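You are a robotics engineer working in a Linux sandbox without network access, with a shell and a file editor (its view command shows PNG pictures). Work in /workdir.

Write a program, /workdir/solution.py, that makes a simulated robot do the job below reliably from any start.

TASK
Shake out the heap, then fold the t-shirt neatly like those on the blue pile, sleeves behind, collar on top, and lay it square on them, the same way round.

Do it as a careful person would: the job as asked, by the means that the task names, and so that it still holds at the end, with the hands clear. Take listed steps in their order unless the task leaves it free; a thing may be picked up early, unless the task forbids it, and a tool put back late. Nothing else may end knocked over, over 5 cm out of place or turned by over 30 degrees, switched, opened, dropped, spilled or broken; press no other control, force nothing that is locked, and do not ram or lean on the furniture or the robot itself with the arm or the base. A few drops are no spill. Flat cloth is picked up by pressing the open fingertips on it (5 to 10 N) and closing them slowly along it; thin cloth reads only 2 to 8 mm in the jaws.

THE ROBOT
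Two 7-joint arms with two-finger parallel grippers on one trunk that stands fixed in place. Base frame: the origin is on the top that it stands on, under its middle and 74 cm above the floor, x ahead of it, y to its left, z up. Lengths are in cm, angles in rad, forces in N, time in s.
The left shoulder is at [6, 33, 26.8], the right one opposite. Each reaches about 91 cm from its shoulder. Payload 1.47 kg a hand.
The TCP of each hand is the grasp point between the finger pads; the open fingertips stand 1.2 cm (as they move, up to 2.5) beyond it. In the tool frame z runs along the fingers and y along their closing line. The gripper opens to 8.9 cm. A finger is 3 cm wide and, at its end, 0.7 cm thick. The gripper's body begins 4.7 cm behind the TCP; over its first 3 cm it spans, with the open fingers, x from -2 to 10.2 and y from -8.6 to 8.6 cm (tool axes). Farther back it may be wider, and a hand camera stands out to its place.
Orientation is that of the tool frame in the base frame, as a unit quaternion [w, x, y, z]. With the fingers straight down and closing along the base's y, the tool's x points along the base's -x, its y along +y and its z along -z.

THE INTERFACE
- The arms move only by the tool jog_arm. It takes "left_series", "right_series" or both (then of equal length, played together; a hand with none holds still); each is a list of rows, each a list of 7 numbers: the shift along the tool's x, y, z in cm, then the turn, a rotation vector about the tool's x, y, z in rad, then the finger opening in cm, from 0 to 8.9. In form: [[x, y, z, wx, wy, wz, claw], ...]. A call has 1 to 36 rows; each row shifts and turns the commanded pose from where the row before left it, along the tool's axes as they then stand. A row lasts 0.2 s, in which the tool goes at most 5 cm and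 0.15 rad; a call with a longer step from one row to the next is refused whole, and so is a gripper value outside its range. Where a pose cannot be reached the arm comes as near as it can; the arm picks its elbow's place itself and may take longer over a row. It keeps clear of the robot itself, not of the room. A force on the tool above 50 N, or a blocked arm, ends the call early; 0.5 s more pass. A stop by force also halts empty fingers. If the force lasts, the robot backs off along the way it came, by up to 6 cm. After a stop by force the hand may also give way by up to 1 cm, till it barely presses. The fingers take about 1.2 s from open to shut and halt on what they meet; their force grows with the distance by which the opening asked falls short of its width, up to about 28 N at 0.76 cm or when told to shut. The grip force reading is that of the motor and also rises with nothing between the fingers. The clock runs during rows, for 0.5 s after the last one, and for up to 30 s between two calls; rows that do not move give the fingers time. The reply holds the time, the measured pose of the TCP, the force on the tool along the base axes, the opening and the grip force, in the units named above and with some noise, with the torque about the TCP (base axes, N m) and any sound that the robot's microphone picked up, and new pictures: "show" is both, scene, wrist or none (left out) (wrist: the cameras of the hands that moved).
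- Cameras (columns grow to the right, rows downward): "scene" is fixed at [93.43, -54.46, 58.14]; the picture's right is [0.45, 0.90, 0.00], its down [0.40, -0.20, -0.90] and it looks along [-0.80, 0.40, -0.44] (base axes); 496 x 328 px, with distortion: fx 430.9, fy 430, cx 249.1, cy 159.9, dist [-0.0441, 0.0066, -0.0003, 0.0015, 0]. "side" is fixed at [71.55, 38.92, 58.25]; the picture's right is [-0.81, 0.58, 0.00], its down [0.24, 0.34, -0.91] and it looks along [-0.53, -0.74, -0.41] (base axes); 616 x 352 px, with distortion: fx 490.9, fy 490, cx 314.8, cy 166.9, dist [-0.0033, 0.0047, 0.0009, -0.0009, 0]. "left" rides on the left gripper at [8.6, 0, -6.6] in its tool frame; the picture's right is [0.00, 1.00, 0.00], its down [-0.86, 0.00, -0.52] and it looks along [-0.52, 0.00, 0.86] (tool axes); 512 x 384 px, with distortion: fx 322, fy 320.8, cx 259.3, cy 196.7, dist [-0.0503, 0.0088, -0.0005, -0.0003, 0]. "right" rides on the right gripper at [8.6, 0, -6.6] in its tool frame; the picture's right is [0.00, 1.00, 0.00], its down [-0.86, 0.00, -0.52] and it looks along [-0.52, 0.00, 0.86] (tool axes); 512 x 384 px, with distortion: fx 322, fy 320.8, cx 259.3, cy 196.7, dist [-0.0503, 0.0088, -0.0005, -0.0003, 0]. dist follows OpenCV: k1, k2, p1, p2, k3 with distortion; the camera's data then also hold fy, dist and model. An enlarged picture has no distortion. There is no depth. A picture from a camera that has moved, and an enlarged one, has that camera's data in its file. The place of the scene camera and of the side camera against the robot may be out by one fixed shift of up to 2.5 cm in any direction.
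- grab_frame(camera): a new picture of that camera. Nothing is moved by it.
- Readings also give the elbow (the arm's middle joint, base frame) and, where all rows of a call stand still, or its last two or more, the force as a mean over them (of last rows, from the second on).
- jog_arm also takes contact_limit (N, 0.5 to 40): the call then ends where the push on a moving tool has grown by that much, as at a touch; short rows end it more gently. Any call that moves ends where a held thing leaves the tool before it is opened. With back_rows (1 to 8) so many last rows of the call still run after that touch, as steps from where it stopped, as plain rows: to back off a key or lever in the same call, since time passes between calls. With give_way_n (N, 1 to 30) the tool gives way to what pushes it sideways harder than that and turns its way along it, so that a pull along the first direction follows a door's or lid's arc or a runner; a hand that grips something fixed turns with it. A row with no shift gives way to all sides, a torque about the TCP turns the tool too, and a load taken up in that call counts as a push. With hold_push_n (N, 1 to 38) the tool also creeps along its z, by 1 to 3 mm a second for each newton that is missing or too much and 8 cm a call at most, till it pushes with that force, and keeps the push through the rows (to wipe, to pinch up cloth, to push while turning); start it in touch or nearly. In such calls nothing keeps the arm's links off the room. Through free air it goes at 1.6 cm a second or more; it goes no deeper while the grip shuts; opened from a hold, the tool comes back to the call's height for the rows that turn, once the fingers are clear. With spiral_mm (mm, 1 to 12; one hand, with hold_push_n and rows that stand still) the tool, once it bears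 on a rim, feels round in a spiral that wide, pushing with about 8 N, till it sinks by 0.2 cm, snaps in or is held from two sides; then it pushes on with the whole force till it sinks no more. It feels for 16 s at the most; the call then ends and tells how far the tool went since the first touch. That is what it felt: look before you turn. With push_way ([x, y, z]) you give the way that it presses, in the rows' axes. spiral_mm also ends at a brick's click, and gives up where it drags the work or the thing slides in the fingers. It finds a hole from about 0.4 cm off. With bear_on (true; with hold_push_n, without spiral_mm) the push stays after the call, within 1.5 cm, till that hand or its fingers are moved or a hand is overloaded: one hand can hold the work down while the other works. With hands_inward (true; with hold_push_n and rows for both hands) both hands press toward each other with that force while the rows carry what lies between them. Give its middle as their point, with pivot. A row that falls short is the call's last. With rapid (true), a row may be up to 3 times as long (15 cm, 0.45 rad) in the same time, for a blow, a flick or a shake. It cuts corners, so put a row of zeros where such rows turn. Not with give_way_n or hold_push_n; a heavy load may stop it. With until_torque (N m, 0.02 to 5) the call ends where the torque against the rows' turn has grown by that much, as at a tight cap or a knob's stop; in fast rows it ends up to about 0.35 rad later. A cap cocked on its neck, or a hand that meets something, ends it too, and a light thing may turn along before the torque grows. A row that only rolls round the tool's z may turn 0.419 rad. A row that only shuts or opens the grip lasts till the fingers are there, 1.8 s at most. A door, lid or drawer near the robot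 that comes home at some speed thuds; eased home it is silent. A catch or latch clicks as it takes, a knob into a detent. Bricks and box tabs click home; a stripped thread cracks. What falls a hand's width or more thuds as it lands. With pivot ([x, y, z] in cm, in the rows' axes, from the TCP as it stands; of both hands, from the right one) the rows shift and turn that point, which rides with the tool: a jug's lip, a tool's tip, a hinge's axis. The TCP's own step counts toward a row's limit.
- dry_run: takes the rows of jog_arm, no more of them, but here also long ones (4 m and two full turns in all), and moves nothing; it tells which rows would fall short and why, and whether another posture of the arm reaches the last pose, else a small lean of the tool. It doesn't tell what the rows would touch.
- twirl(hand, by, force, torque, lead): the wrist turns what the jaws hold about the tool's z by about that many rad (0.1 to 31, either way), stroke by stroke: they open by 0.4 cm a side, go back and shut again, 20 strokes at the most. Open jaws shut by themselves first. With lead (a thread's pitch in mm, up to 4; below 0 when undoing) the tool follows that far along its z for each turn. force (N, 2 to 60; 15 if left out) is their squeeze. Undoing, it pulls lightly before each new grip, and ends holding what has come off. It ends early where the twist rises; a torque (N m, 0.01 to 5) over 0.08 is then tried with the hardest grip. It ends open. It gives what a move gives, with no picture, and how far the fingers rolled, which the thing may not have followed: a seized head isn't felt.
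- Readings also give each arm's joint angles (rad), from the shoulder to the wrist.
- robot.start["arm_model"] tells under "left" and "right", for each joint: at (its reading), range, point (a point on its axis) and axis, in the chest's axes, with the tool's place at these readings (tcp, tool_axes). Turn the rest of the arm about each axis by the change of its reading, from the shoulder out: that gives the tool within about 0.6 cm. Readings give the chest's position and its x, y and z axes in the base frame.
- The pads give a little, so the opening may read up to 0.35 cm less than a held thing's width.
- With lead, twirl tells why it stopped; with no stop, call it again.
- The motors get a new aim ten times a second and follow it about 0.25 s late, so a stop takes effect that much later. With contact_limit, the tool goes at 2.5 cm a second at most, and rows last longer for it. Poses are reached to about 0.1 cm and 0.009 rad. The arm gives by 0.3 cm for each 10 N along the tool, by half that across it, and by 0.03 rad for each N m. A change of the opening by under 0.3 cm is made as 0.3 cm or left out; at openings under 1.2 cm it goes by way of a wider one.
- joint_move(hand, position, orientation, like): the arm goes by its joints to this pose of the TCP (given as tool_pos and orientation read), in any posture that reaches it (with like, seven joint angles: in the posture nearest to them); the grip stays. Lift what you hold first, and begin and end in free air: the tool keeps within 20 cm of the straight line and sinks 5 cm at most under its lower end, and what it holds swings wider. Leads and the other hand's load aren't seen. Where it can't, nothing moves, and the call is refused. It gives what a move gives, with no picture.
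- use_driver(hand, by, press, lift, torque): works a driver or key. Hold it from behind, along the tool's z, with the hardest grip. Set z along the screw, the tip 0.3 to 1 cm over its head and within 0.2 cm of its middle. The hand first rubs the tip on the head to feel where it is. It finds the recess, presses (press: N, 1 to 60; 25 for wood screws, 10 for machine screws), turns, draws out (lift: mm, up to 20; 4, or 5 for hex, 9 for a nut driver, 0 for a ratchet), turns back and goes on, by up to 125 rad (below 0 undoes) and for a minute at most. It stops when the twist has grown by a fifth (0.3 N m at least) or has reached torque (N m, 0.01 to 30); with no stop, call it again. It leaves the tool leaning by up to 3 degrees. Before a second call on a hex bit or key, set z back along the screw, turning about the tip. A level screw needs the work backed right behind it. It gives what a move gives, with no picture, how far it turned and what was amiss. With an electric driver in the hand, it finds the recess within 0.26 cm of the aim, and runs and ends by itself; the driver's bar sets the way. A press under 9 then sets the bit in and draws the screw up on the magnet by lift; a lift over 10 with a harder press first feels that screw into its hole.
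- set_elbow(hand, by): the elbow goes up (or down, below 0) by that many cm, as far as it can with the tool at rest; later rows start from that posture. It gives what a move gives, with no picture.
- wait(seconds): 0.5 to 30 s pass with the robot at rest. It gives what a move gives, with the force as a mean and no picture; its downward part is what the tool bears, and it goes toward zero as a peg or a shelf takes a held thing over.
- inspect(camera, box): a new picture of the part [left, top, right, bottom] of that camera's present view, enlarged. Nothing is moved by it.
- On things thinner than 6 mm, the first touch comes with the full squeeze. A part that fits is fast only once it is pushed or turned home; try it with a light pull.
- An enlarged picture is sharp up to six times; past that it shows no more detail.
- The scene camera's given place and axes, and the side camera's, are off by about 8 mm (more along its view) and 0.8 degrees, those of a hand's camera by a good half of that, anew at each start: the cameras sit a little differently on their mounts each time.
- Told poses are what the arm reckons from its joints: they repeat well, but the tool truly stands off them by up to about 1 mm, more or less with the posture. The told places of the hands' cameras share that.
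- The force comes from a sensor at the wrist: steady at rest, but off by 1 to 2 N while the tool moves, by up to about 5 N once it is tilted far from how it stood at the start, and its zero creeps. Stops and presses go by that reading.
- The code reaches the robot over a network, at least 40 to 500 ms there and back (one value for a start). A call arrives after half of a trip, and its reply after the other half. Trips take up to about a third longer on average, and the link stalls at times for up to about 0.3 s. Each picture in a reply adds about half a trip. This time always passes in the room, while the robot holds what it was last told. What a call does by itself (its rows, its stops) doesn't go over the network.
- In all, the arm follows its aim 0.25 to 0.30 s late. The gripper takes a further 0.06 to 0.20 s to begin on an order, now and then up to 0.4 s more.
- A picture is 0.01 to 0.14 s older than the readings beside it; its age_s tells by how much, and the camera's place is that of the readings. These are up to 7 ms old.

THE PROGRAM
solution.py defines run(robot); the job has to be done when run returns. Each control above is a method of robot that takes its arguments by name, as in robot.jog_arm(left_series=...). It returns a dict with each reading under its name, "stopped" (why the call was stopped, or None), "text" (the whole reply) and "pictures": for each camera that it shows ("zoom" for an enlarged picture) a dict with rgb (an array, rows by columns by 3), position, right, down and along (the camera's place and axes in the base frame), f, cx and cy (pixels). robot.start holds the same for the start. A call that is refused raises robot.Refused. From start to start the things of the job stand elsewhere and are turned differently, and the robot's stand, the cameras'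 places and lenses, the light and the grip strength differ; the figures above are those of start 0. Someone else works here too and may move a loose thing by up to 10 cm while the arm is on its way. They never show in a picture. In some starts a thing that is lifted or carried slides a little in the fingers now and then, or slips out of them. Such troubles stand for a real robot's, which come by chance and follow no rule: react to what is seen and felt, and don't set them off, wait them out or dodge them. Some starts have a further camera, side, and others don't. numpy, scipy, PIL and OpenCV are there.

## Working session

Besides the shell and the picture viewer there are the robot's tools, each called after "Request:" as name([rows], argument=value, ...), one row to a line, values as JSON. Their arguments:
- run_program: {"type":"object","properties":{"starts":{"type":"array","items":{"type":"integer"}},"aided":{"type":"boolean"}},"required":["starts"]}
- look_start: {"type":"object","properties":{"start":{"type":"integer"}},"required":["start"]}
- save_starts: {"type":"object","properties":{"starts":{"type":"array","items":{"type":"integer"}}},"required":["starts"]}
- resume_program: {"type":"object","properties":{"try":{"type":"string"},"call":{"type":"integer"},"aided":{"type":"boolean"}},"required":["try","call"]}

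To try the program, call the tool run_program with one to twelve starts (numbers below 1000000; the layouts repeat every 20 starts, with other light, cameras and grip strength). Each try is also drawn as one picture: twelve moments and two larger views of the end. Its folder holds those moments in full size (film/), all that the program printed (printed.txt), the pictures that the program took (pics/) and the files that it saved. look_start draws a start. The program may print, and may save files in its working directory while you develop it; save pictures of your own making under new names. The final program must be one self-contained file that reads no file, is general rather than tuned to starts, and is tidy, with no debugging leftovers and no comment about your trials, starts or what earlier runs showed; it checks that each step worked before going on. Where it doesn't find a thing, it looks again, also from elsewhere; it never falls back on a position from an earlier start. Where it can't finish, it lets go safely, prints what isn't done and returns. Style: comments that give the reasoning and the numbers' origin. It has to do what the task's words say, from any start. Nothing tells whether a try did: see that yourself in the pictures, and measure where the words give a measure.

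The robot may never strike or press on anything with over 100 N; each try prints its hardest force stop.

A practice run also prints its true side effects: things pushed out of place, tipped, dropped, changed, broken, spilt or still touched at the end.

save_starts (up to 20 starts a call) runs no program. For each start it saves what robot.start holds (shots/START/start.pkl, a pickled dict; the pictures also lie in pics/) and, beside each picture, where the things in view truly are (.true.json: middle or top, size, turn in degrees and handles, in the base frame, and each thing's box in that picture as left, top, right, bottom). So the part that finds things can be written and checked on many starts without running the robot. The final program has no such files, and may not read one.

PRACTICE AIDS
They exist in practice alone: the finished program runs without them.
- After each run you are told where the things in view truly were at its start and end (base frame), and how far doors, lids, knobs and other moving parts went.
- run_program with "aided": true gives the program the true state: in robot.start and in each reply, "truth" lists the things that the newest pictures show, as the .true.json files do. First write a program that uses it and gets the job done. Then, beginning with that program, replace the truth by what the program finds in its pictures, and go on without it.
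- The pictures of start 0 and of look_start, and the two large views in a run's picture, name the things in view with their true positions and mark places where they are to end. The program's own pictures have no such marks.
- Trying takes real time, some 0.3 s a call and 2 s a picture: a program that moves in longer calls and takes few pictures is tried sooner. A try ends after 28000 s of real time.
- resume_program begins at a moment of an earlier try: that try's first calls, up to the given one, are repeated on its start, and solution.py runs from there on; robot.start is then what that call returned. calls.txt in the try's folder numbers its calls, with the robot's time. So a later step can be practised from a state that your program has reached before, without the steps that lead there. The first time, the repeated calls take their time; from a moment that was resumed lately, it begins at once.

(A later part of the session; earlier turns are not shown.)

View /workdir/v/o.jpg

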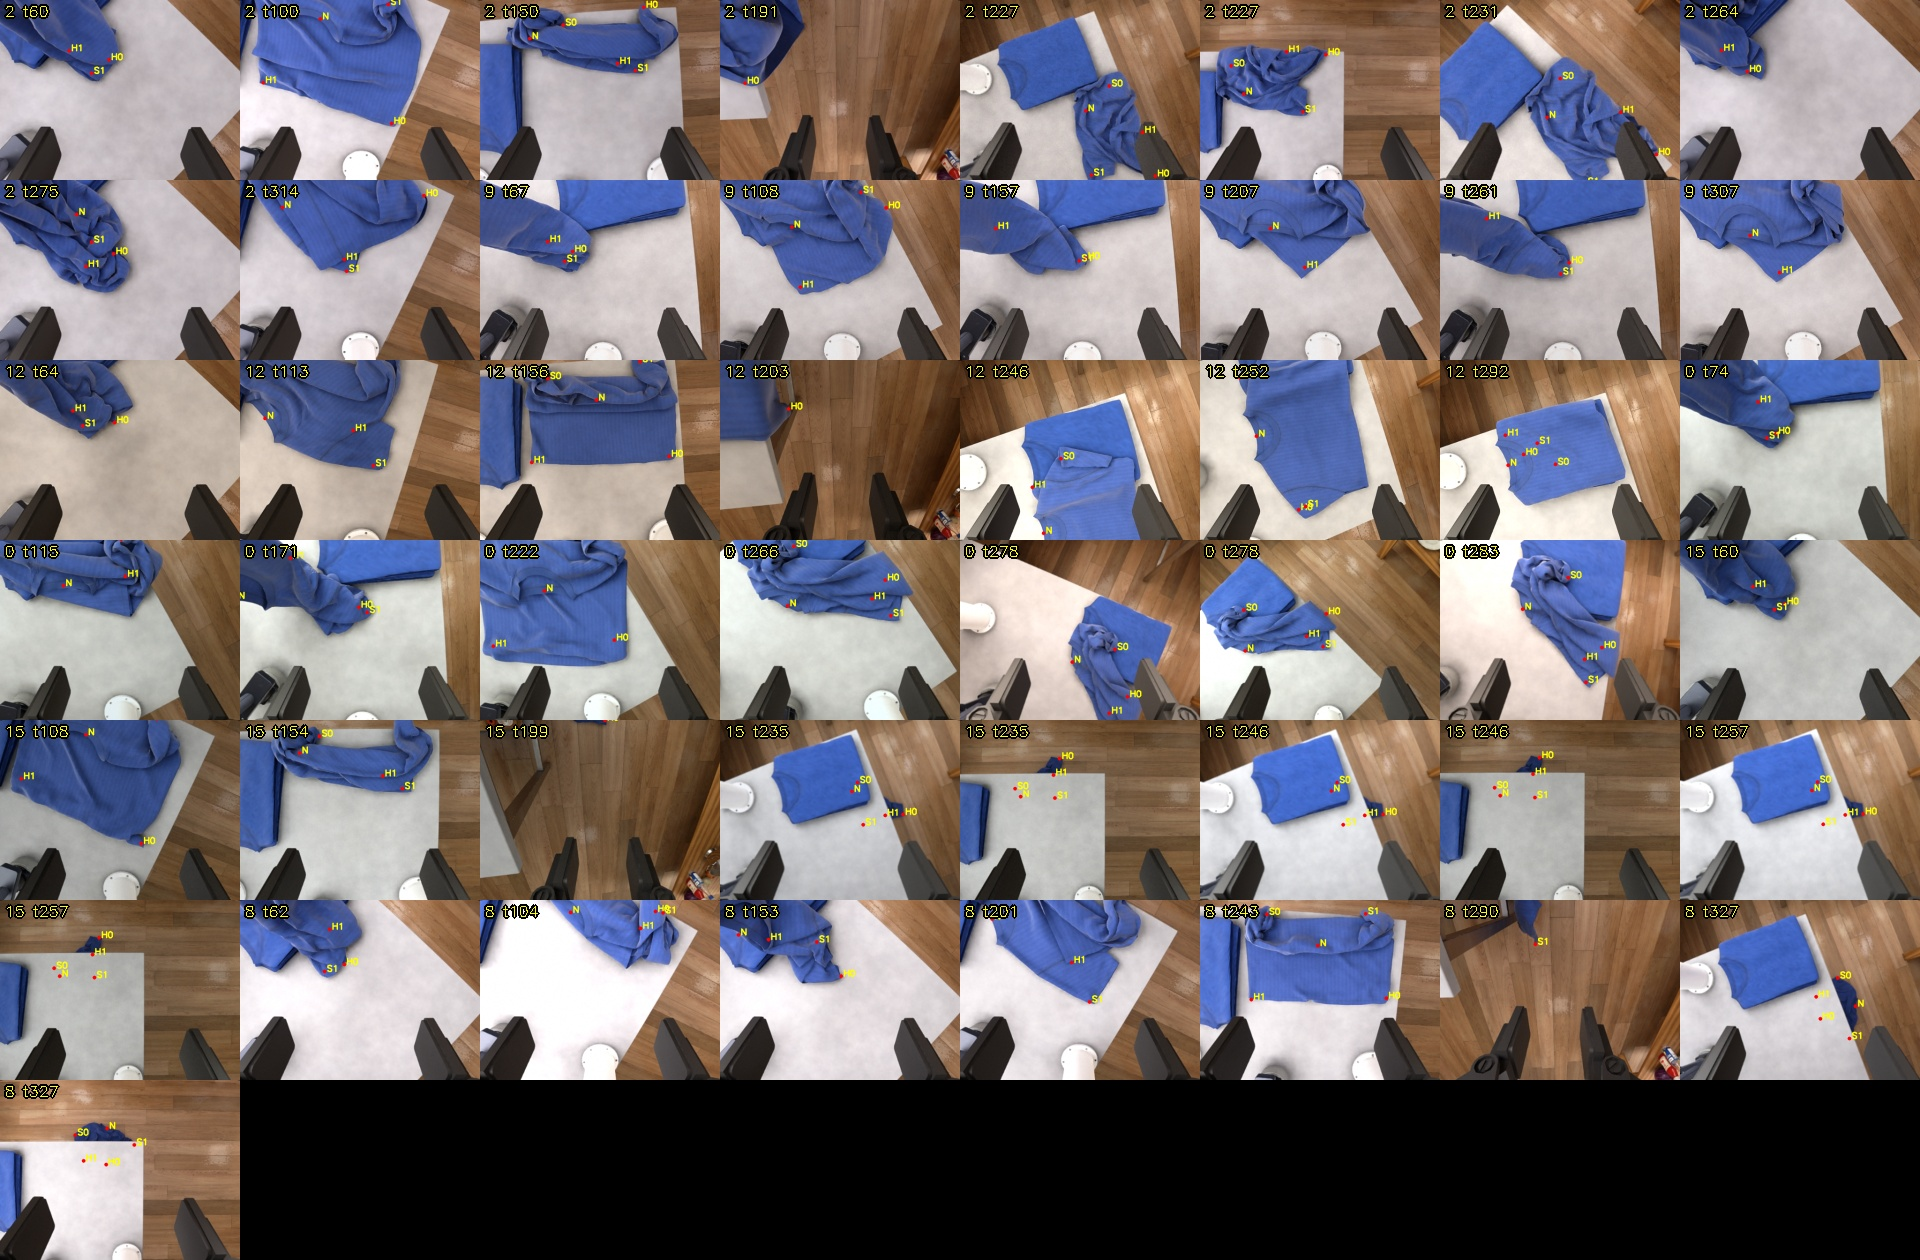

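```bash
cd /workdir/dev; wc -l m/*.py; cat m/1_move.py m/2_see.py
```

```text
  239 m/1_move.py
  109 m/2_see.py
  196 m/3_plan.py
  351 m/4_job.py
  895 total
import numpy as np
import cv2
from scipy import ndimage
from scipy.spatial.transform import Rotation

HANDS = ("left", "right")
SIDE = {"left": 1, "right": -1}
OTHER = {"left": "right", "right": "left"}
SHOULDER = {"left": np.array([6.0, 33.0, 26.8]), "right": np.array([6.0, -33.0, 26.8])}
UP = np.array([0.0, 0.0, 1.0])
OPEN = 8.9
CAM_AT = np.array([8.6, 0.0, -6.6])
CAM_TILT = np.arctan2(0.52, 0.86)


class Trouble(Exception):
    """A step did not work; the job goes back to an earlier one."""


def say(*words):
    print(*words)


def unit(v):
    v = np.asarray(v, float)
    return v / (np.linalg.norm(v) + 1e-12)


def heading(a):
    return np.stack([np.cos(a), np.sin(a)], -1)


def angle(v):
    return float(np.arctan2(v[1], v[0]))


def wrap(a, period=2 * np.pi):
    return (a + period / 2) % period - period / 2


def lift3(xy, z):
    xy = np.asarray(xy, float)[..., :2]
    return np.concatenate([xy, np.broadcast_to(np.asarray(z, float)[..., None], xy.shape[:-1] + (1,))], -1)


def distance(h, p):
    return np.linalg.norm(np.asarray(p, float)[..., :2] - SHOULDER[h][:2], axis=-1)


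def outward(h, p):
    return angle(np.asarray(p, float)[:2] - SHOULDER[h][:2])


def leaning(lean):
    return Rotation.from_rotvec([lean[1], -lean[0], 0.0]).as_matrix()


def hand_frame(yaw, lean):
    """Fingers down with the camera on the side yaw, then raised toward the level vector lean by its length."""
    c, s = np.cos(yaw), np.sin(yaw)
    return leaning(lean) @ np.array([[c, s, 0], [s, -c, 0], [0, 0, -1.0]])


def yaw_and_lean(R):
    lean = unit(R[:2, 2]) * np.arccos(np.clip(-R[2, 2], -1, 1))
    return angle(leaning(lean).T @ R[:, 0]), lean


def reaching(h, p, lean, way=None):
    """The lean, with as much more (outward, or along way) as brings the wrist within the arm's length."""
    out = heading(outward(h, p))
    way = out if way is None else unit(out + 2 * (out @ way) * way)
    leans = lean + np.arange(0, 2.4, 0.01)[:, None] * way
    turns = Rotation.from_rotvec(np.c_[leans[:, 1], -leans[:, 0], np.zeros(len(leans))])
    far = np.linalg.norm(p + turns.apply(24.7 * UP - 7.6 * lift3(out, 0.0)) - SHOULDER[h], axis=1)
    return leans[np.argmax(far <= max(61.0, far.min()))]


def tucked(h, p):
    """A lamp leans over the left shoulder. Near it, fingers that point back keep the wrist out and the elbow in front."""
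    lean = np.clip((46 - distance(h, p)) / 24, 0, 0.7) * np.clip((p[2] - 12) / 20, 0, 1) * (h == "left")
    return -lean * heading(outward(h, p))


def easy_yaw(h, p, yaw, period=np.pi):
    """Of the turns that close the same way, the one nearest the middle of the wrist's range."""
    return outward(h, p) + wrap(yaw - outward(h, p), period)


def tip_reach(opening):
    return 1.2 + np.sqrt(5.5 ** 2 - (3.55 - (OPEN - opening) / 2) ** 2) - 4.2


def to(p=None, yaw=None, lean=None, claw=None, way=None):
    return dict(p=None if p is None else np.asarray(p, float), yaw=yaw, claw=claw, way=way,
                lean=None if lean is None else np.asarray(lean, float))


def eye_at(eye, yaw, back=0.0):
    lean = (CAM_TILT - back) * heading(yaw)
    return to(np.asarray(eye, float) - hand_frame(yaw, lean) @ CAM_AT, yaw, lean, OPEN)


class Arms:
    def __init__(self, robot):
        self.robot = robot
        self.last = robot.start
        self.claw = {h: 0.0 if self.last[h + "_opening"] < 2.0 else min(OPEN, self.last[h + "_opening"]) for h in HANDS}
        self.yaw = {h: easy_yaw(h, self.pos(h), yaw_and_lean(self.rot(h))[0], 2 * np.pi) for h in HANDS}

    def pos(self, h):
        return np.array(self.last[h + "_tool_pos"], float)

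    def rot(self, h):
        w, x, y, z = self.last[h + "_orientation"]
        return Rotation.from_quat([x, y, z, w]).as_matrix()

    def span(self):
        return float(np.linalg.norm(self.pos("left") - self.pos("right")))

    def holds(self, h):
        return self.claw[h] == 0.0 and self.last[h + "_opening"] > 0.1

    def tracks(self, legs):
        """Poses row by row through the legs. A leg maps hands to aims; "v" is its cm a row, "n" its least rows."""
        hands = [h for h in HANDS if any(h in leg for leg in legs)]
        now = {}
        for h in hands:
            yaw, lean = yaw_and_lean(self.rot(h))
            now[h] = to(self.pos(h), self.yaw[h] + wrap(yaw - self.yaw[h]), lean, self.claw[h])
        tracks = {h: [(self.pos(h), self.rot(h), self.claw[h], now[h]["yaw"])] for h in hands}
        for leg in legs:
            goal = {}
            for h in hands:
                aim = leg.get(h, to())
                goal[h] = {k: now[h][k] if v is None else v for k, v in aim.items()}
                goal[h]["free"] = aim["p"] is not None and aim["lean"] is None
                if goal[h]["free"]:
                    goal[h]["lean"] = tucked(h, aim["p"])
            v = leg.get("v", 4.5) * (2 / np.pi if "calm" in leg else 1)
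            n = max([leg.get("n", 1)] + [int(np.ceil(np.linalg.norm(goal[h]["p"] - now[h]["p"]) / v - 1e-6)) for h in hands])
            while True:
                part, turn = {}, 0.0
                for h in hands:
                    a, b = now[h], goal[h]
                    part[h], last = [], tracks[h][-1][1]
                    steps = np.arange(1, n + 1) / n
                    for k in (1 - np.cos(np.pi * steps)) / 2 if "calm" in leg else steps:
                        p, yaw = (a[key] + k * (b[key] - a[key]) for key in ("p", "yaw"))
                        lean = a["lean"] + (k * (2 - k) if b["free"] else k) * (b["lean"] - a["lean"])
                        if b["free"] or np.any(a["p"] != b["p"]):
                            lean = reaching(h, p, lean, b["way"])
                        R = hand_frame(yaw, lean)
                        turn = max(turn, Rotation.from_matrix(last.T @ R).magnitude())
                        part[h].append((p, R, b["claw"], yaw))
                        last = R
                if turn < (0.4 if v > 5 else 0.135) or n > 80:
                    break
                n += 1 + n // 10
            for h in hands:
                tracks[h] += part[h]
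                now[h] = to(goal[h]["p"], goal[h]["yaw"], yaw_and_lean(part[h][-1][1])[1], goal[h]["claw"])
        return {h: t[1:] for h, t in tracks.items()}

    def go(self, *legs, **how):
        """Plays the legs. True if a contact_limit ended them."""
        tracks = self.tracks(legs)
        held = [h for h in HANDS if self.holds(h)]
        most = 3 if how.get("rapid") else 1
        for i in range(0, len(next(iter(tracks.values()))), 36):
            series = {}
            for h, track in tracks.items():
                p, R, rows = self.pos(h), self.rot(h), []
                for p1, R1, self.claw[h], self.yaw[h] in track[i:i + 36]:
                    shift, turn = R.T @ (p1 - p), Rotation.from_matrix(R.T @ R1).as_rotvec()
                    shift = shift / max(1, np.linalg.norm(shift) / (4.98 * most))
                    turn = turn / max(1, np.linalg.norm(turn) / (0.149 * most))
                    rows.append([*shift, *turn, self.claw[h]])
                    p, R = p + R @ shift, R @ Rotation.from_rotvec(turn).as_matrix()
                series[h + "_series"] = np.round(rows, 4).tolist()
            self.call(self.robot.jog_arm, **series, **how)
            why = self.last["stopped"] or ""
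            if why:
                for h in tracks:
                    self.yaw[h] = easy_yaw(h, self.pos(h), yaw_and_lean(self.rot(h))[0], 2 * np.pi)
            if "left the tool" in why or any(self.claw[h] == 0.0 and not self.holds(h) for h in held):
                raise Trouble("the cloth slipped out of the fingers")
            if "as much as was asked" in why:
                return True
            if why:
                raise Trouble(why)
        for h, track in tracks.items():
            if "hold_push_n" not in how and np.linalg.norm(track[-1][0] - self.pos(h)) > 3.0:
                raise Trouble("the %s arm fell short of its aim" % h)
        return False

    def call(self, control, **arguments):
        try:
            self.last = control(**arguments)
        except self.robot.Refused as refusal:
            raise Trouble(str(refusal)) from None

    def glide(self, aims):
        self.go({**aims, "calm": True, "n": 13}, {"n": 2})

    def swing(self, h, aim):
        R = hand_frame(aim["yaw"], aim["lean"])
        out = outward(h, aim["p"] - 24.7 * R[:, 2])
        x, y, z, w = Rotation.from_matrix(R).as_quat()
        self.call(self.robot.joint_move, hand=h, position=aim["p"].tolist(), orientation=[float(w), float(x), float(y), float(z)],
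                  like=[-SIDE[h] * out, 0.0, 0.0, 1.6, 0.0, 1.3, SIDE[h] * float(wrap(aim["yaw"] - out))])
        self.yaw[h] = aim["yaw"]

    def untwist(self, h, most=1.0):
        if abs(self.last[h + "_joint angles"][2]) > most:
            say("untwist", h)
            try:
                self.swing(h, to(self.pos(h), self.yaw[h], yaw_and_lean(self.rot(h))[1]))
            except Trouble as trouble:
                say("The %s arm keeps its posture:" % h, trouble)

    def snap(self, h):
        return self.robot.grab_frame(camera=h)["pictures"][h]

    def stretch(self, most, force=2.7):
        d = unit(self.pos("left") - self.pos("right")) * (most - self.span()) / 2
        self.go({**{h: to(self.pos(h) + SIDE[h] * d) for h in HANDS}, "v": 0.5}, contact_limit=force)
        return self.span()

    def shake(self, hands):
        here = {h: (self.pos(h), yaw_and_lean(self.rot(h))[1]) for h in hands}
        legs = []
        for shift in (-12 * UP, 0.0, -12 * UP, 0.0):
            legs += [{**{h: to(p + shift, lean=lean) for h, (p, lean) in here.items()}, "v": 14}, {"n": 1}]
        self.go(*legs, rapid=True)

    def release(self, hands):
        self.go({h: to(claw=4.0) for h in hands},
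                {**{h: to(self.pos(h) + max(4.0, min(12.0, 60 - self.pos(h)[2])) * UP) for h in hands}, "v": 3.5})


PX = 4.0
ORIGIN = np.array([-20.0, -70.0])
GRID = np.stack(np.meshgrid(ORIGIN[0] + np.arange(460) / PX, ORIGIN[1] + np.arange(560) / PX), -1)


def project(pic, P):
    d = np.asarray(P, float) - pic["position"]
    depth = np.maximum(d @ pic["along"], 1e-3)
    x, y = np.clip(d @ pic["right"] / depth, -1.6, 1.6), np.clip(d @ pic["down"] / depth, -1.6, 1.6)
    k1, k2, p1, p2, k3 = pic.get("dist", np.zeros(5))
    r2 = x * x + y * y
    g = 1 + r2 * (k1 + r2 * (k2 + r2 * k3))
    return np.stack([pic["cx"] + pic["f"] * (x * g + 2 * p1 * x * y + p2 * (r2 + 2 * x * x)),
                     pic["cy"] + pic.get("fy", pic["f"]) * (y * g + p1 * (r2 + 2 * y * y) + 2 * p2 * x * y)], -1)


def disc(radius):
    n = 2 * int(round(radius * PX)) + 1
    return cv2.getStructuringElement(cv2.MORPH_ELLIPSE, (n, n))


def opened(mask, radius):
    return cv2.morphologyEx(mask.astype(np.uint8), cv2.MORPH_OPEN, disc(radius)) > 0


def grown(mask, radius):
    return cv2.dilate(mask.astype(np.uint8), disc(radius)) > 0


def depth_in(mask):
    """Signed distance to the mask's border in cm, positive inside."""
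    m = mask.astype(np.uint8)
    return (cv2.distanceTransform(m, cv2.DIST_L2, 5) - cv2.distanceTransform(1 - m, cv2.DIST_L2, 5)) / PX


def sample(field, xy):
    ij = (np.asarray(xy, float)[..., :2] - ORIGIN) * PX
    values = ndimage.map_coordinates(field.astype(np.float32), ij.reshape(-1, 2).T[::-1], order=1, mode="nearest")
    return values.reshape(ij.shape[:-1])


def blobs(mask, least=20.0):
    n, lab, stats, _ = cv2.connectedComponentsWithStats(mask.astype(np.uint8))
    order = sorted(range(1, n), key=lambda i: -stats[i, 4])
    return [ndimage.binary_fill_holes(lab == i) for i in order if stats[i, 4] >= least * PX * PX]


def outline(mask):
    found, _ = cv2.findContours(mask.astype(np.uint8), cv2.RETR_EXTERNAL, cv2.CHAIN_APPROX_NONE)
    return max(found, key=cv2.contourArea)[:, 0] / PX + ORIGIN


def hull(points):
    mask = np.zeros(GRID.shape[:2], np.uint8)
    corners = cv2.convexHull(np.asarray(points, np.float32))[:, 0]
    cv2.fillPoly(mask, [np.round((corners - ORIGIN) * PX * 16).astype(np.int32)], 1, shift=4)
    return mask > 0


class TopView:
    """A hand camera's picture redrawn as seen straight from above, for things at height z."""

    def __init__(self, pic, z):
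        self.pic, self.z = pic, z
        rgb = pic["rgb"]
        c = cv2.GaussianBlur(rgb.astype(np.float32), (0, 0), 0.7)
        clear = np.ones(rgb.shape[:2], np.uint8)
        for side in (1, -1):
            box = np.array([(x, side * y, z) for x in (-1.5, 1.5) for y in (4.45, 7.0) for z in (-3.5, 1.2)]) - CAM_AT
            ahead = box @ [-np.sin(CAM_TILT), 0, np.cos(CAM_TILT)]
            below = box @ [-np.cos(CAM_TILT), 0, -np.sin(CAM_TILT)]
            finger = np.c_[pic["cx"] + pic["f"] * box[:, 1] / ahead, pic["cy"] + pic["f"] * below / ahead]
            cv2.fillConvexPoly(clear, cv2.convexHull(finger.astype(np.int32)), 0)
        clear = cv2.erode(clear, np.ones((29, 29), np.uint8))
        uv = project(pic, lift3(GRID, z)).astype(np.float32)
        self.rgb, self.tint, clear = (cv2.remap(im, uv[..., 0], uv[..., 1], cv2.INTER_LINEAR) for im in
                                      (rgb, (c[..., 2] - c[..., 0]) / (c.sum(-1) + 30), clear.astype(np.float32)))
        self.seen = clear > 0.99
        self.blue = (self.tint > 0.11) & self.seen

    def shown_at(self, xy, z):
        """Where a point at another height appears in this view."""
        eye = self.pic["position"]
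        return eye[:2] + (xy - eye[:2]) * (eye[2] - self.z) / (eye[2] - z)


def table_top(views):
    """The table: pale and colourless, or covered with blue cloth, where the floor is brown."""
    pale = np.any([v.seen & ((v.tint > -0.085) & (v.rgb.max(-1) > 110) | v.blue) for v in views], 0)
    floor = np.any([v.seen & (v.tint < -0.11) for v in views], 0)
    tops = blobs(opened(pale & ~floor, 1.5), 1000)
    if not tops:
        raise Trouble("the table is not in view")
    return hull(outline(tops[0]))


def tip_way(mask, tip):
    return unit(tip - GRID[mask & (np.linalg.norm(GRID - tip, axis=-1) < 6)].mean(0))


def tips(mask):
    """The points of the outline that stick out of the cloth's bulk, the farthest first."""
    bulk = opened(mask, min(6.0, 0.7 * depth_in(mask).max()))
    edge = outline(mask)
    out = -sample(depth_in(bulk), edge)
    peaks = np.flatnonzero(out == ndimage.maximum_filter1d(out, int(12 * PX), mode="wrap"))
    return edge[peaks[np.argsort(-out[peaks])]]
```

```bash
cd /workdir/dev; cat m/3_plan.py; cat tail.py; cat mk
```

```text
NECK = 64.0
FOLD = 29.8
HALF = 14.2
LAID = 27.0
IN_GRIP = 3.5
FOLDED_TOP = [(0, 64.4), (4, 64.8), (7.3, 66.2), (9, 65.0), (11, 64.3), (14, 63.4), (17, 62.3), (20, 61.1)]


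def top_edge(shape, half):
    u = np.arange(-half, half + 0.1, 0.5)
    return np.c_[u, np.interp(np.abs(u), *np.transpose(shape))]


def edge(a, b):
    return np.linspace(a, b, int(np.hypot(*np.subtract(a, b))) + 1)


PILE = np.vstack([top_edge(FOLDED_TOP, 13.0), edge((13.85, 62), (13.85, 32)), edge((12, 30.8), (-12, 30.8)),
                  edge((-13.85, 32), (-13.85, 62))])


class Place:
    """Where the shirt's pattern lies: the back of its neck, and the way from hem to collar. It may hold many at once."""

    def __init__(self, neck, collar):
        self.neck, self.collar = np.asarray(neck, float), collar
        self.up = heading(collar)
        self.across = heading(collar - np.pi / 2)

    def __call__(self, u, v):
        return self.neck + u * self.across + (v - NECK) * self.up

    def of(self, points):
        return np.array([self(u, v) for u, v in points])

    def beyond(self, left, s):
        return self(left * np.sign(self.across[..., 1:]), NECK - s)


def best_place(cost, xs, ys, collars):
    x, y, a = np.meshgrid(xs, ys, collars, indexing="ij")
    places = Place(np.c_[x.ravel(), y.ravel()], a.ravel())
    costs = cost(places)
    i = np.argmin(costs)
    return Place(places.neck[i], places.collar[i]), float(costs[i])


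def fit(mask, unsure, points, guess, play=10.0, turn=0.3):
    """The place near guess at which the pattern's points lie best on the mask's border, and their mean miss."""
    miss = np.where(unsure, 0.7, np.minimum(np.abs(depth_in(mask)), 2.0))
    steps = np.linspace(-1, 1, 21)
    for scale in (1.0, 0.15):
        guess, cost = best_place(lambda q: sample(miss, q.of(points)).mean(0), guess.neck[0] + scale * play * steps,
                                 guess.neck[1] + scale * play * steps, guess.collar + scale * turn * steps)
    return guess, cost


def straight_edge(cloth, q, least=25.0):
    """The straight edge of the cloth near q, as a place at its middle, and its half length."""
    u, s = np.arange(-32, 32.1, 0.5), np.arange(-12, 14, 0.1)
    covered = sample(cloth, q(u[:, None, None], NECK - s[:, None])) > 0.5
    begins = np.where(covered.any(1), s[covered.argmax(1)], 99.0)
    lines = [(a, b) for a in s[5::2] for b in np.arange(-0.25, 0.25, 0.01)]
    a, b = min(lines, key=lambda line: np.minimum(np.abs(begins - line[0] - line[1] * u), 1.0).sum())
    on_line = u[np.abs(begins - a - b * u) < 1.0]
    if len(on_line) < 2 * least:
        raise Trouble("the cloth does not lie with a straight edge")
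    middle = (on_line[0] + on_line[-1]) / 2
    return Place(q(middle, NECK - a - b * middle), q.collar - np.arctan(b)), (on_line[-1] - on_line[0]) / 2


def near_edge(cloth, q):
    """The outline on q's side, from the cloth's corner on the robot's left to that on its right."""
    parts = blobs(cloth & hull([q.beyond(u, s) for u in (-36, 36) for s in (-16, 18)]), 150)
    if not parts:
        raise Trouble("the cloth did not land where it was laid")
    rim = outline(parts[0])
    left, right = (np.argmax(rim @ (q.beyond(s, -1) - q.neck)) for s in (1, -1))
    rim = np.roll(rim, -left, axis=0)
    right = (right - left) % len(rim)
    return max((rim[:right + 1], rim[right:][::-1]), key=lambda part: part.mean(0) @ q.up)


def neckline(view, q):
    """How clearly the front's low neckline shows near q, and where the neck then lies."""
    u, v = np.meshgrid(np.arange(-16, 16, 0.125), np.arange(48, 70, 0.125), indexing="ij")
    at = project(view.pic, lift3(q(u[..., None], v[..., None]), view.z)).astype(np.float32)
    light = np.log(cv2.remap(view.pic["rgb"][..., 2].astype(np.float32), at[..., 0], at[..., 1], cv2.INTER_LINEAR) + 5)
    dark = cv2.GaussianBlur(light, (0, 0), 6) - cv2.GaussianBlur(light, (0, 0), 1.5)
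    du, dv, bend, x = np.meshgrid(np.arange(-4, 4.1, 0.25), np.arange(-4, 3.1, 0.25), np.arange(0.08, 0.135, 0.01),
                                  np.arange(-6, 6.1, 0.25), indexing="ij")
    along = ndimage.map_coordinates(dark, [(x + du + 16) * 8, (56.8 + dv + bend * x * x - 48) * 8], order=1)
    clear = np.percentile(along, 25, axis=-1)
    best = np.unravel_index(np.argmax(clear), clear.shape)
    return float(clear[best]), np.array([du[best][0], dv[best][0]])


def short(have, want):
    return np.maximum(want - have, 0.0) ** 2


class Desk:
    """The table and the pile on it, and the best place on it for each step."""

    def __init__(self, table, pile, top):
        stands = np.linalg.norm(GRID, axis=-1) < 5.5
        for h in HANDS:
            stands |= distance(h, GRID) < 7.0
        self.table, self.pile, self.top = table, pile, top
        self.inside = depth_in(table)
        self.off_stands = -depth_in(stands)
        self.off_pile = -depth_in(hull(pile.of(PILE)))
        self.free = np.minimum(np.minimum(self.off_pile, self.inside + 0.5), self.off_stands - 3.0)
        self.level = np.maximum(self.free, -self.off_pile)

    def floor(self, p, margin=0.0):
        return self.top if sample(self.off_pile, p) < margin else 0.0

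    def pile_in(self, view):
        rim = self.pile.of(PILE)
        return grown(hull(np.vstack([view.shown_at(rim, 0.0), view.shown_at(rim, self.top)])), 1.5)

    def bare(self, p, room):
        return short(sample(self.free, p), room)

    def borne(self, p):
        return 0.3 * short(sample(self.inside, p), 0.0) + short(sample(self.off_stands, p), 2.0)

    @staticmethod
    def low(h, p, least=24.0, most=67.0):
        return (short(distance(h, p), least) + short(most, distance(h, p))
                + short(np.linalg.norm(p, axis=-1), 22.0) + short(p[..., 0], 16.0))

    def high(self, h, p, least=24.0, most=62.0):
        room = np.maximum(np.interp(self.pile.up[1], [0.1, 0.6], [28.0, 12.0]), 0.5 * p[..., 0] - 4.0)
        return 0.3 * (short(distance(h, p), least) + short(most, distance(h, p)) + 3 * short(p[..., 0], 17.0)
                      + 3 * short(np.linalg.norm(p, axis=-1), 26.0)
                      + (h == "left") * (0.5 * short(room, p[..., 1]) + short(distance(h, p), 27.0)))

    @staticmethod
    def choose(cost, middle, most):
        return best_place(lambda q: cost(q) + 0.005 * (np.degrees(q.collar) - middle) ** 2, np.arange(4, 56.0),
                          np.arange(-45, 21.0), np.radians(np.arange(middle - most, middle + most + 1, 4)))[0]

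    def for_tip(self, holder):
        def cost(q):
            return (self.bare(q.neck, 16.0) + self.bare(q.beyond(0, 14), 8.0) + self.borne(q.beyond(0, 30))
                    + self.low(OTHER[holder], q.neck, 30, 58) + short(q.neck[:, 0], 32.0)
                    + self.high(holder, q.beyond(0, -10), 28, 58) + self.high(holder, q.beyond(0, 28), 30))
        return self.choose(cost, 180 + 90 * SIDE[holder], 32)

    def for_holding(self):
        def cost(q):
            return short(q.neck[:, 0], 30.0) + sum(
                self.high(h, q.beyond(s * 38, 0), 28, 46) + 0.3 * self.bare(q.beyond(s * 13, 0), 8.0) for h, s in SIDE.items())
        return self.choose(cost, 180, 16)

    def laying(self, q, hands, ends, dropping):
        return self.borne(q.beyond(0, 18)) + sum(
            self.high(h, q.beyond(hands[h], -3), 20) + 0.5 * self.high(h, q.beyond(hands[h], 16), 20, 72)
            + (self.low(h, q.beyond(ends[h], LAID)) + 0.5 * short(sample(self.inside, q.beyond(ends[h], LAID)), 6.0)
               if h in dropping else self.high(h, q.beyond(ends[h], LAID - 2), 20, 72)) for h in HANDS)

    def for_corner(self, hands, ends):
        def cost(q):
            return (self.bare(q.neck, 11.0) + self.bare(q.beyond(0, 8), 8.0) + short(sample(self.off_pile, q.neck), 12.0)
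                    + sum(self.low(h, q.neck, 26, 62) for h in HANDS) + self.laying(q, hands, ends, ["right"]))
        return self.choose(cost, 180, 32)

    def for_hem(self, hands, ends):
        def cost(q):
            return self.laying(q, hands, ends, HANDS) + self.bare(q.neck, 10.0) + sum(
                3 * self.bare(q.beyond(s * 21, 2), 6.0) + 2 * self.low(h, q.beyond(s * 21, 0), 24)
                + self.borne(q.beyond(s * 21, 16)) for h, s in SIDE.items())
        return self.choose(cost, 180, 28)

    def for_fold_line(self):
        def cost(q):
            return sum(
                3 * short(sample(self.level, q.beyond(s * 19, NECK - FOLD)), 5.0) + self.low(h, q.beyond(s * 19, NECK - FOLD))
                + self.high(h, q.beyond(s * 22, 14), 22) + self.low(h, q.beyond(s * 22, NECK - IN_GRIP), 24, 72)
                + self.borne(q.beyond(s * 22, 14)) + 0.3 * self.borne(q.beyond(s * 15, 44)) for h, s in SIDE.items())
        return self.choose(cost, 180, 48)

    def for_cross_fold(self, near):
        def cost(q):
            a, b = q(-HALF, 56), q(-HALF, FOLD + 2)
            c = self.bare(a, 8.0) + self.bare(b, 8.0) + self.low(near, a, 26) + self.low(OTHER[near], b, 26)
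            c = c + self.bare(q(-20, FOLD), 3.0) + self.bare(q(0, FOLD), 3.0) + self.bare(q(14, 63), 3.0) + self.borne(q(0, 68))
            for h, s in SIDE.items():
                c = c + 0.4 * self.high(h, q(s * 21, 66), 20) + self.low(h, q(s * 21, FOLD - 3), 24, 70)
                c = c + self.borne(q(s * 24, 60)) + self.borne(q(s * 24, FOLD)) + 0.3 * self.borne(q(s * 33, 52))
            return c
        return self.choose(cost, np.clip(np.degrees(self.pile.collar) % 360, 150, 210), 20)


import time, traceback
_w0 = time.time(); _job = [None]
def say(*a):
    j = _job[0]; r = j.last
    with open("log.txt", "a") as f:
        print("[t %.1f w %.0f]" % (r["t"], time.time() - _w0), *a, "|", *["%s %s o%.2f" % (h[0], np.round(j.pos(h)).astype(int).tolist(), r[h + "_opening"]) for h in HANDS], "q3", *[round(r[h + "_joint angles"][2], 1) for h in HANDS], [l[:150] for l in r.get("text", "").split("\n") if "out of reach" in l or "clear" in l] if "Start" in str(a[0]) else "", file=f)
def _snap(self, h):
    r = self.robot.grab_frame(camera=h); self.shots = getattr(self, "shots", 0) + 1
    for t in r.get("truth", []):
        if t["name"] == "blue t-shirt":
            say("T", h[0], t["own_corners"], t["neck"], t["lies_open"], t["top_z"])
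    return r["pictures"][h]
Arms.snap = _snap
def _traced(name):
    f = getattr(Job, name)
    def g(self, *a, **k):
        out = f(self, *a, **k)
        say("-", name, out if isinstance(out, bool) else "")
        if name in SCENE: self.robot.grab_frame(camera="scene")
        return out
    setattr(Job, name, g)
SCENE = ("lay_on_pile", "check")
for _n in ("cross_fold", "lay_on_pile", "check"):
    _traced(_n)
_go = Arms.go
def _capped(self, *a, **k):
    if self.last["t"] > CAP: raise RuntimeError("dev time cap")
    return _go(self, *a, **k)
Arms.go = _capped
_glide = Arms.glide
def _gl(self, aims):
    _glide(self, aims); say("glided"); self.robot.grab_frame(camera="scene")
Arms.glide = _gl
CAP = 330
def DEBUG(self, q):
    self.snap('right')
def run(robot):
    _job[0] = j = Job(robot)
    try:
        j.work()
    except Exception:
        say("CRASH", "cap" if j.last["t"] > CAP else traceback.format_exc()[-500:])
#!/bin/bash
cd /workdir/dev; cat m/*.py > main.py; cat main.py "$@" > ../solution.py
```

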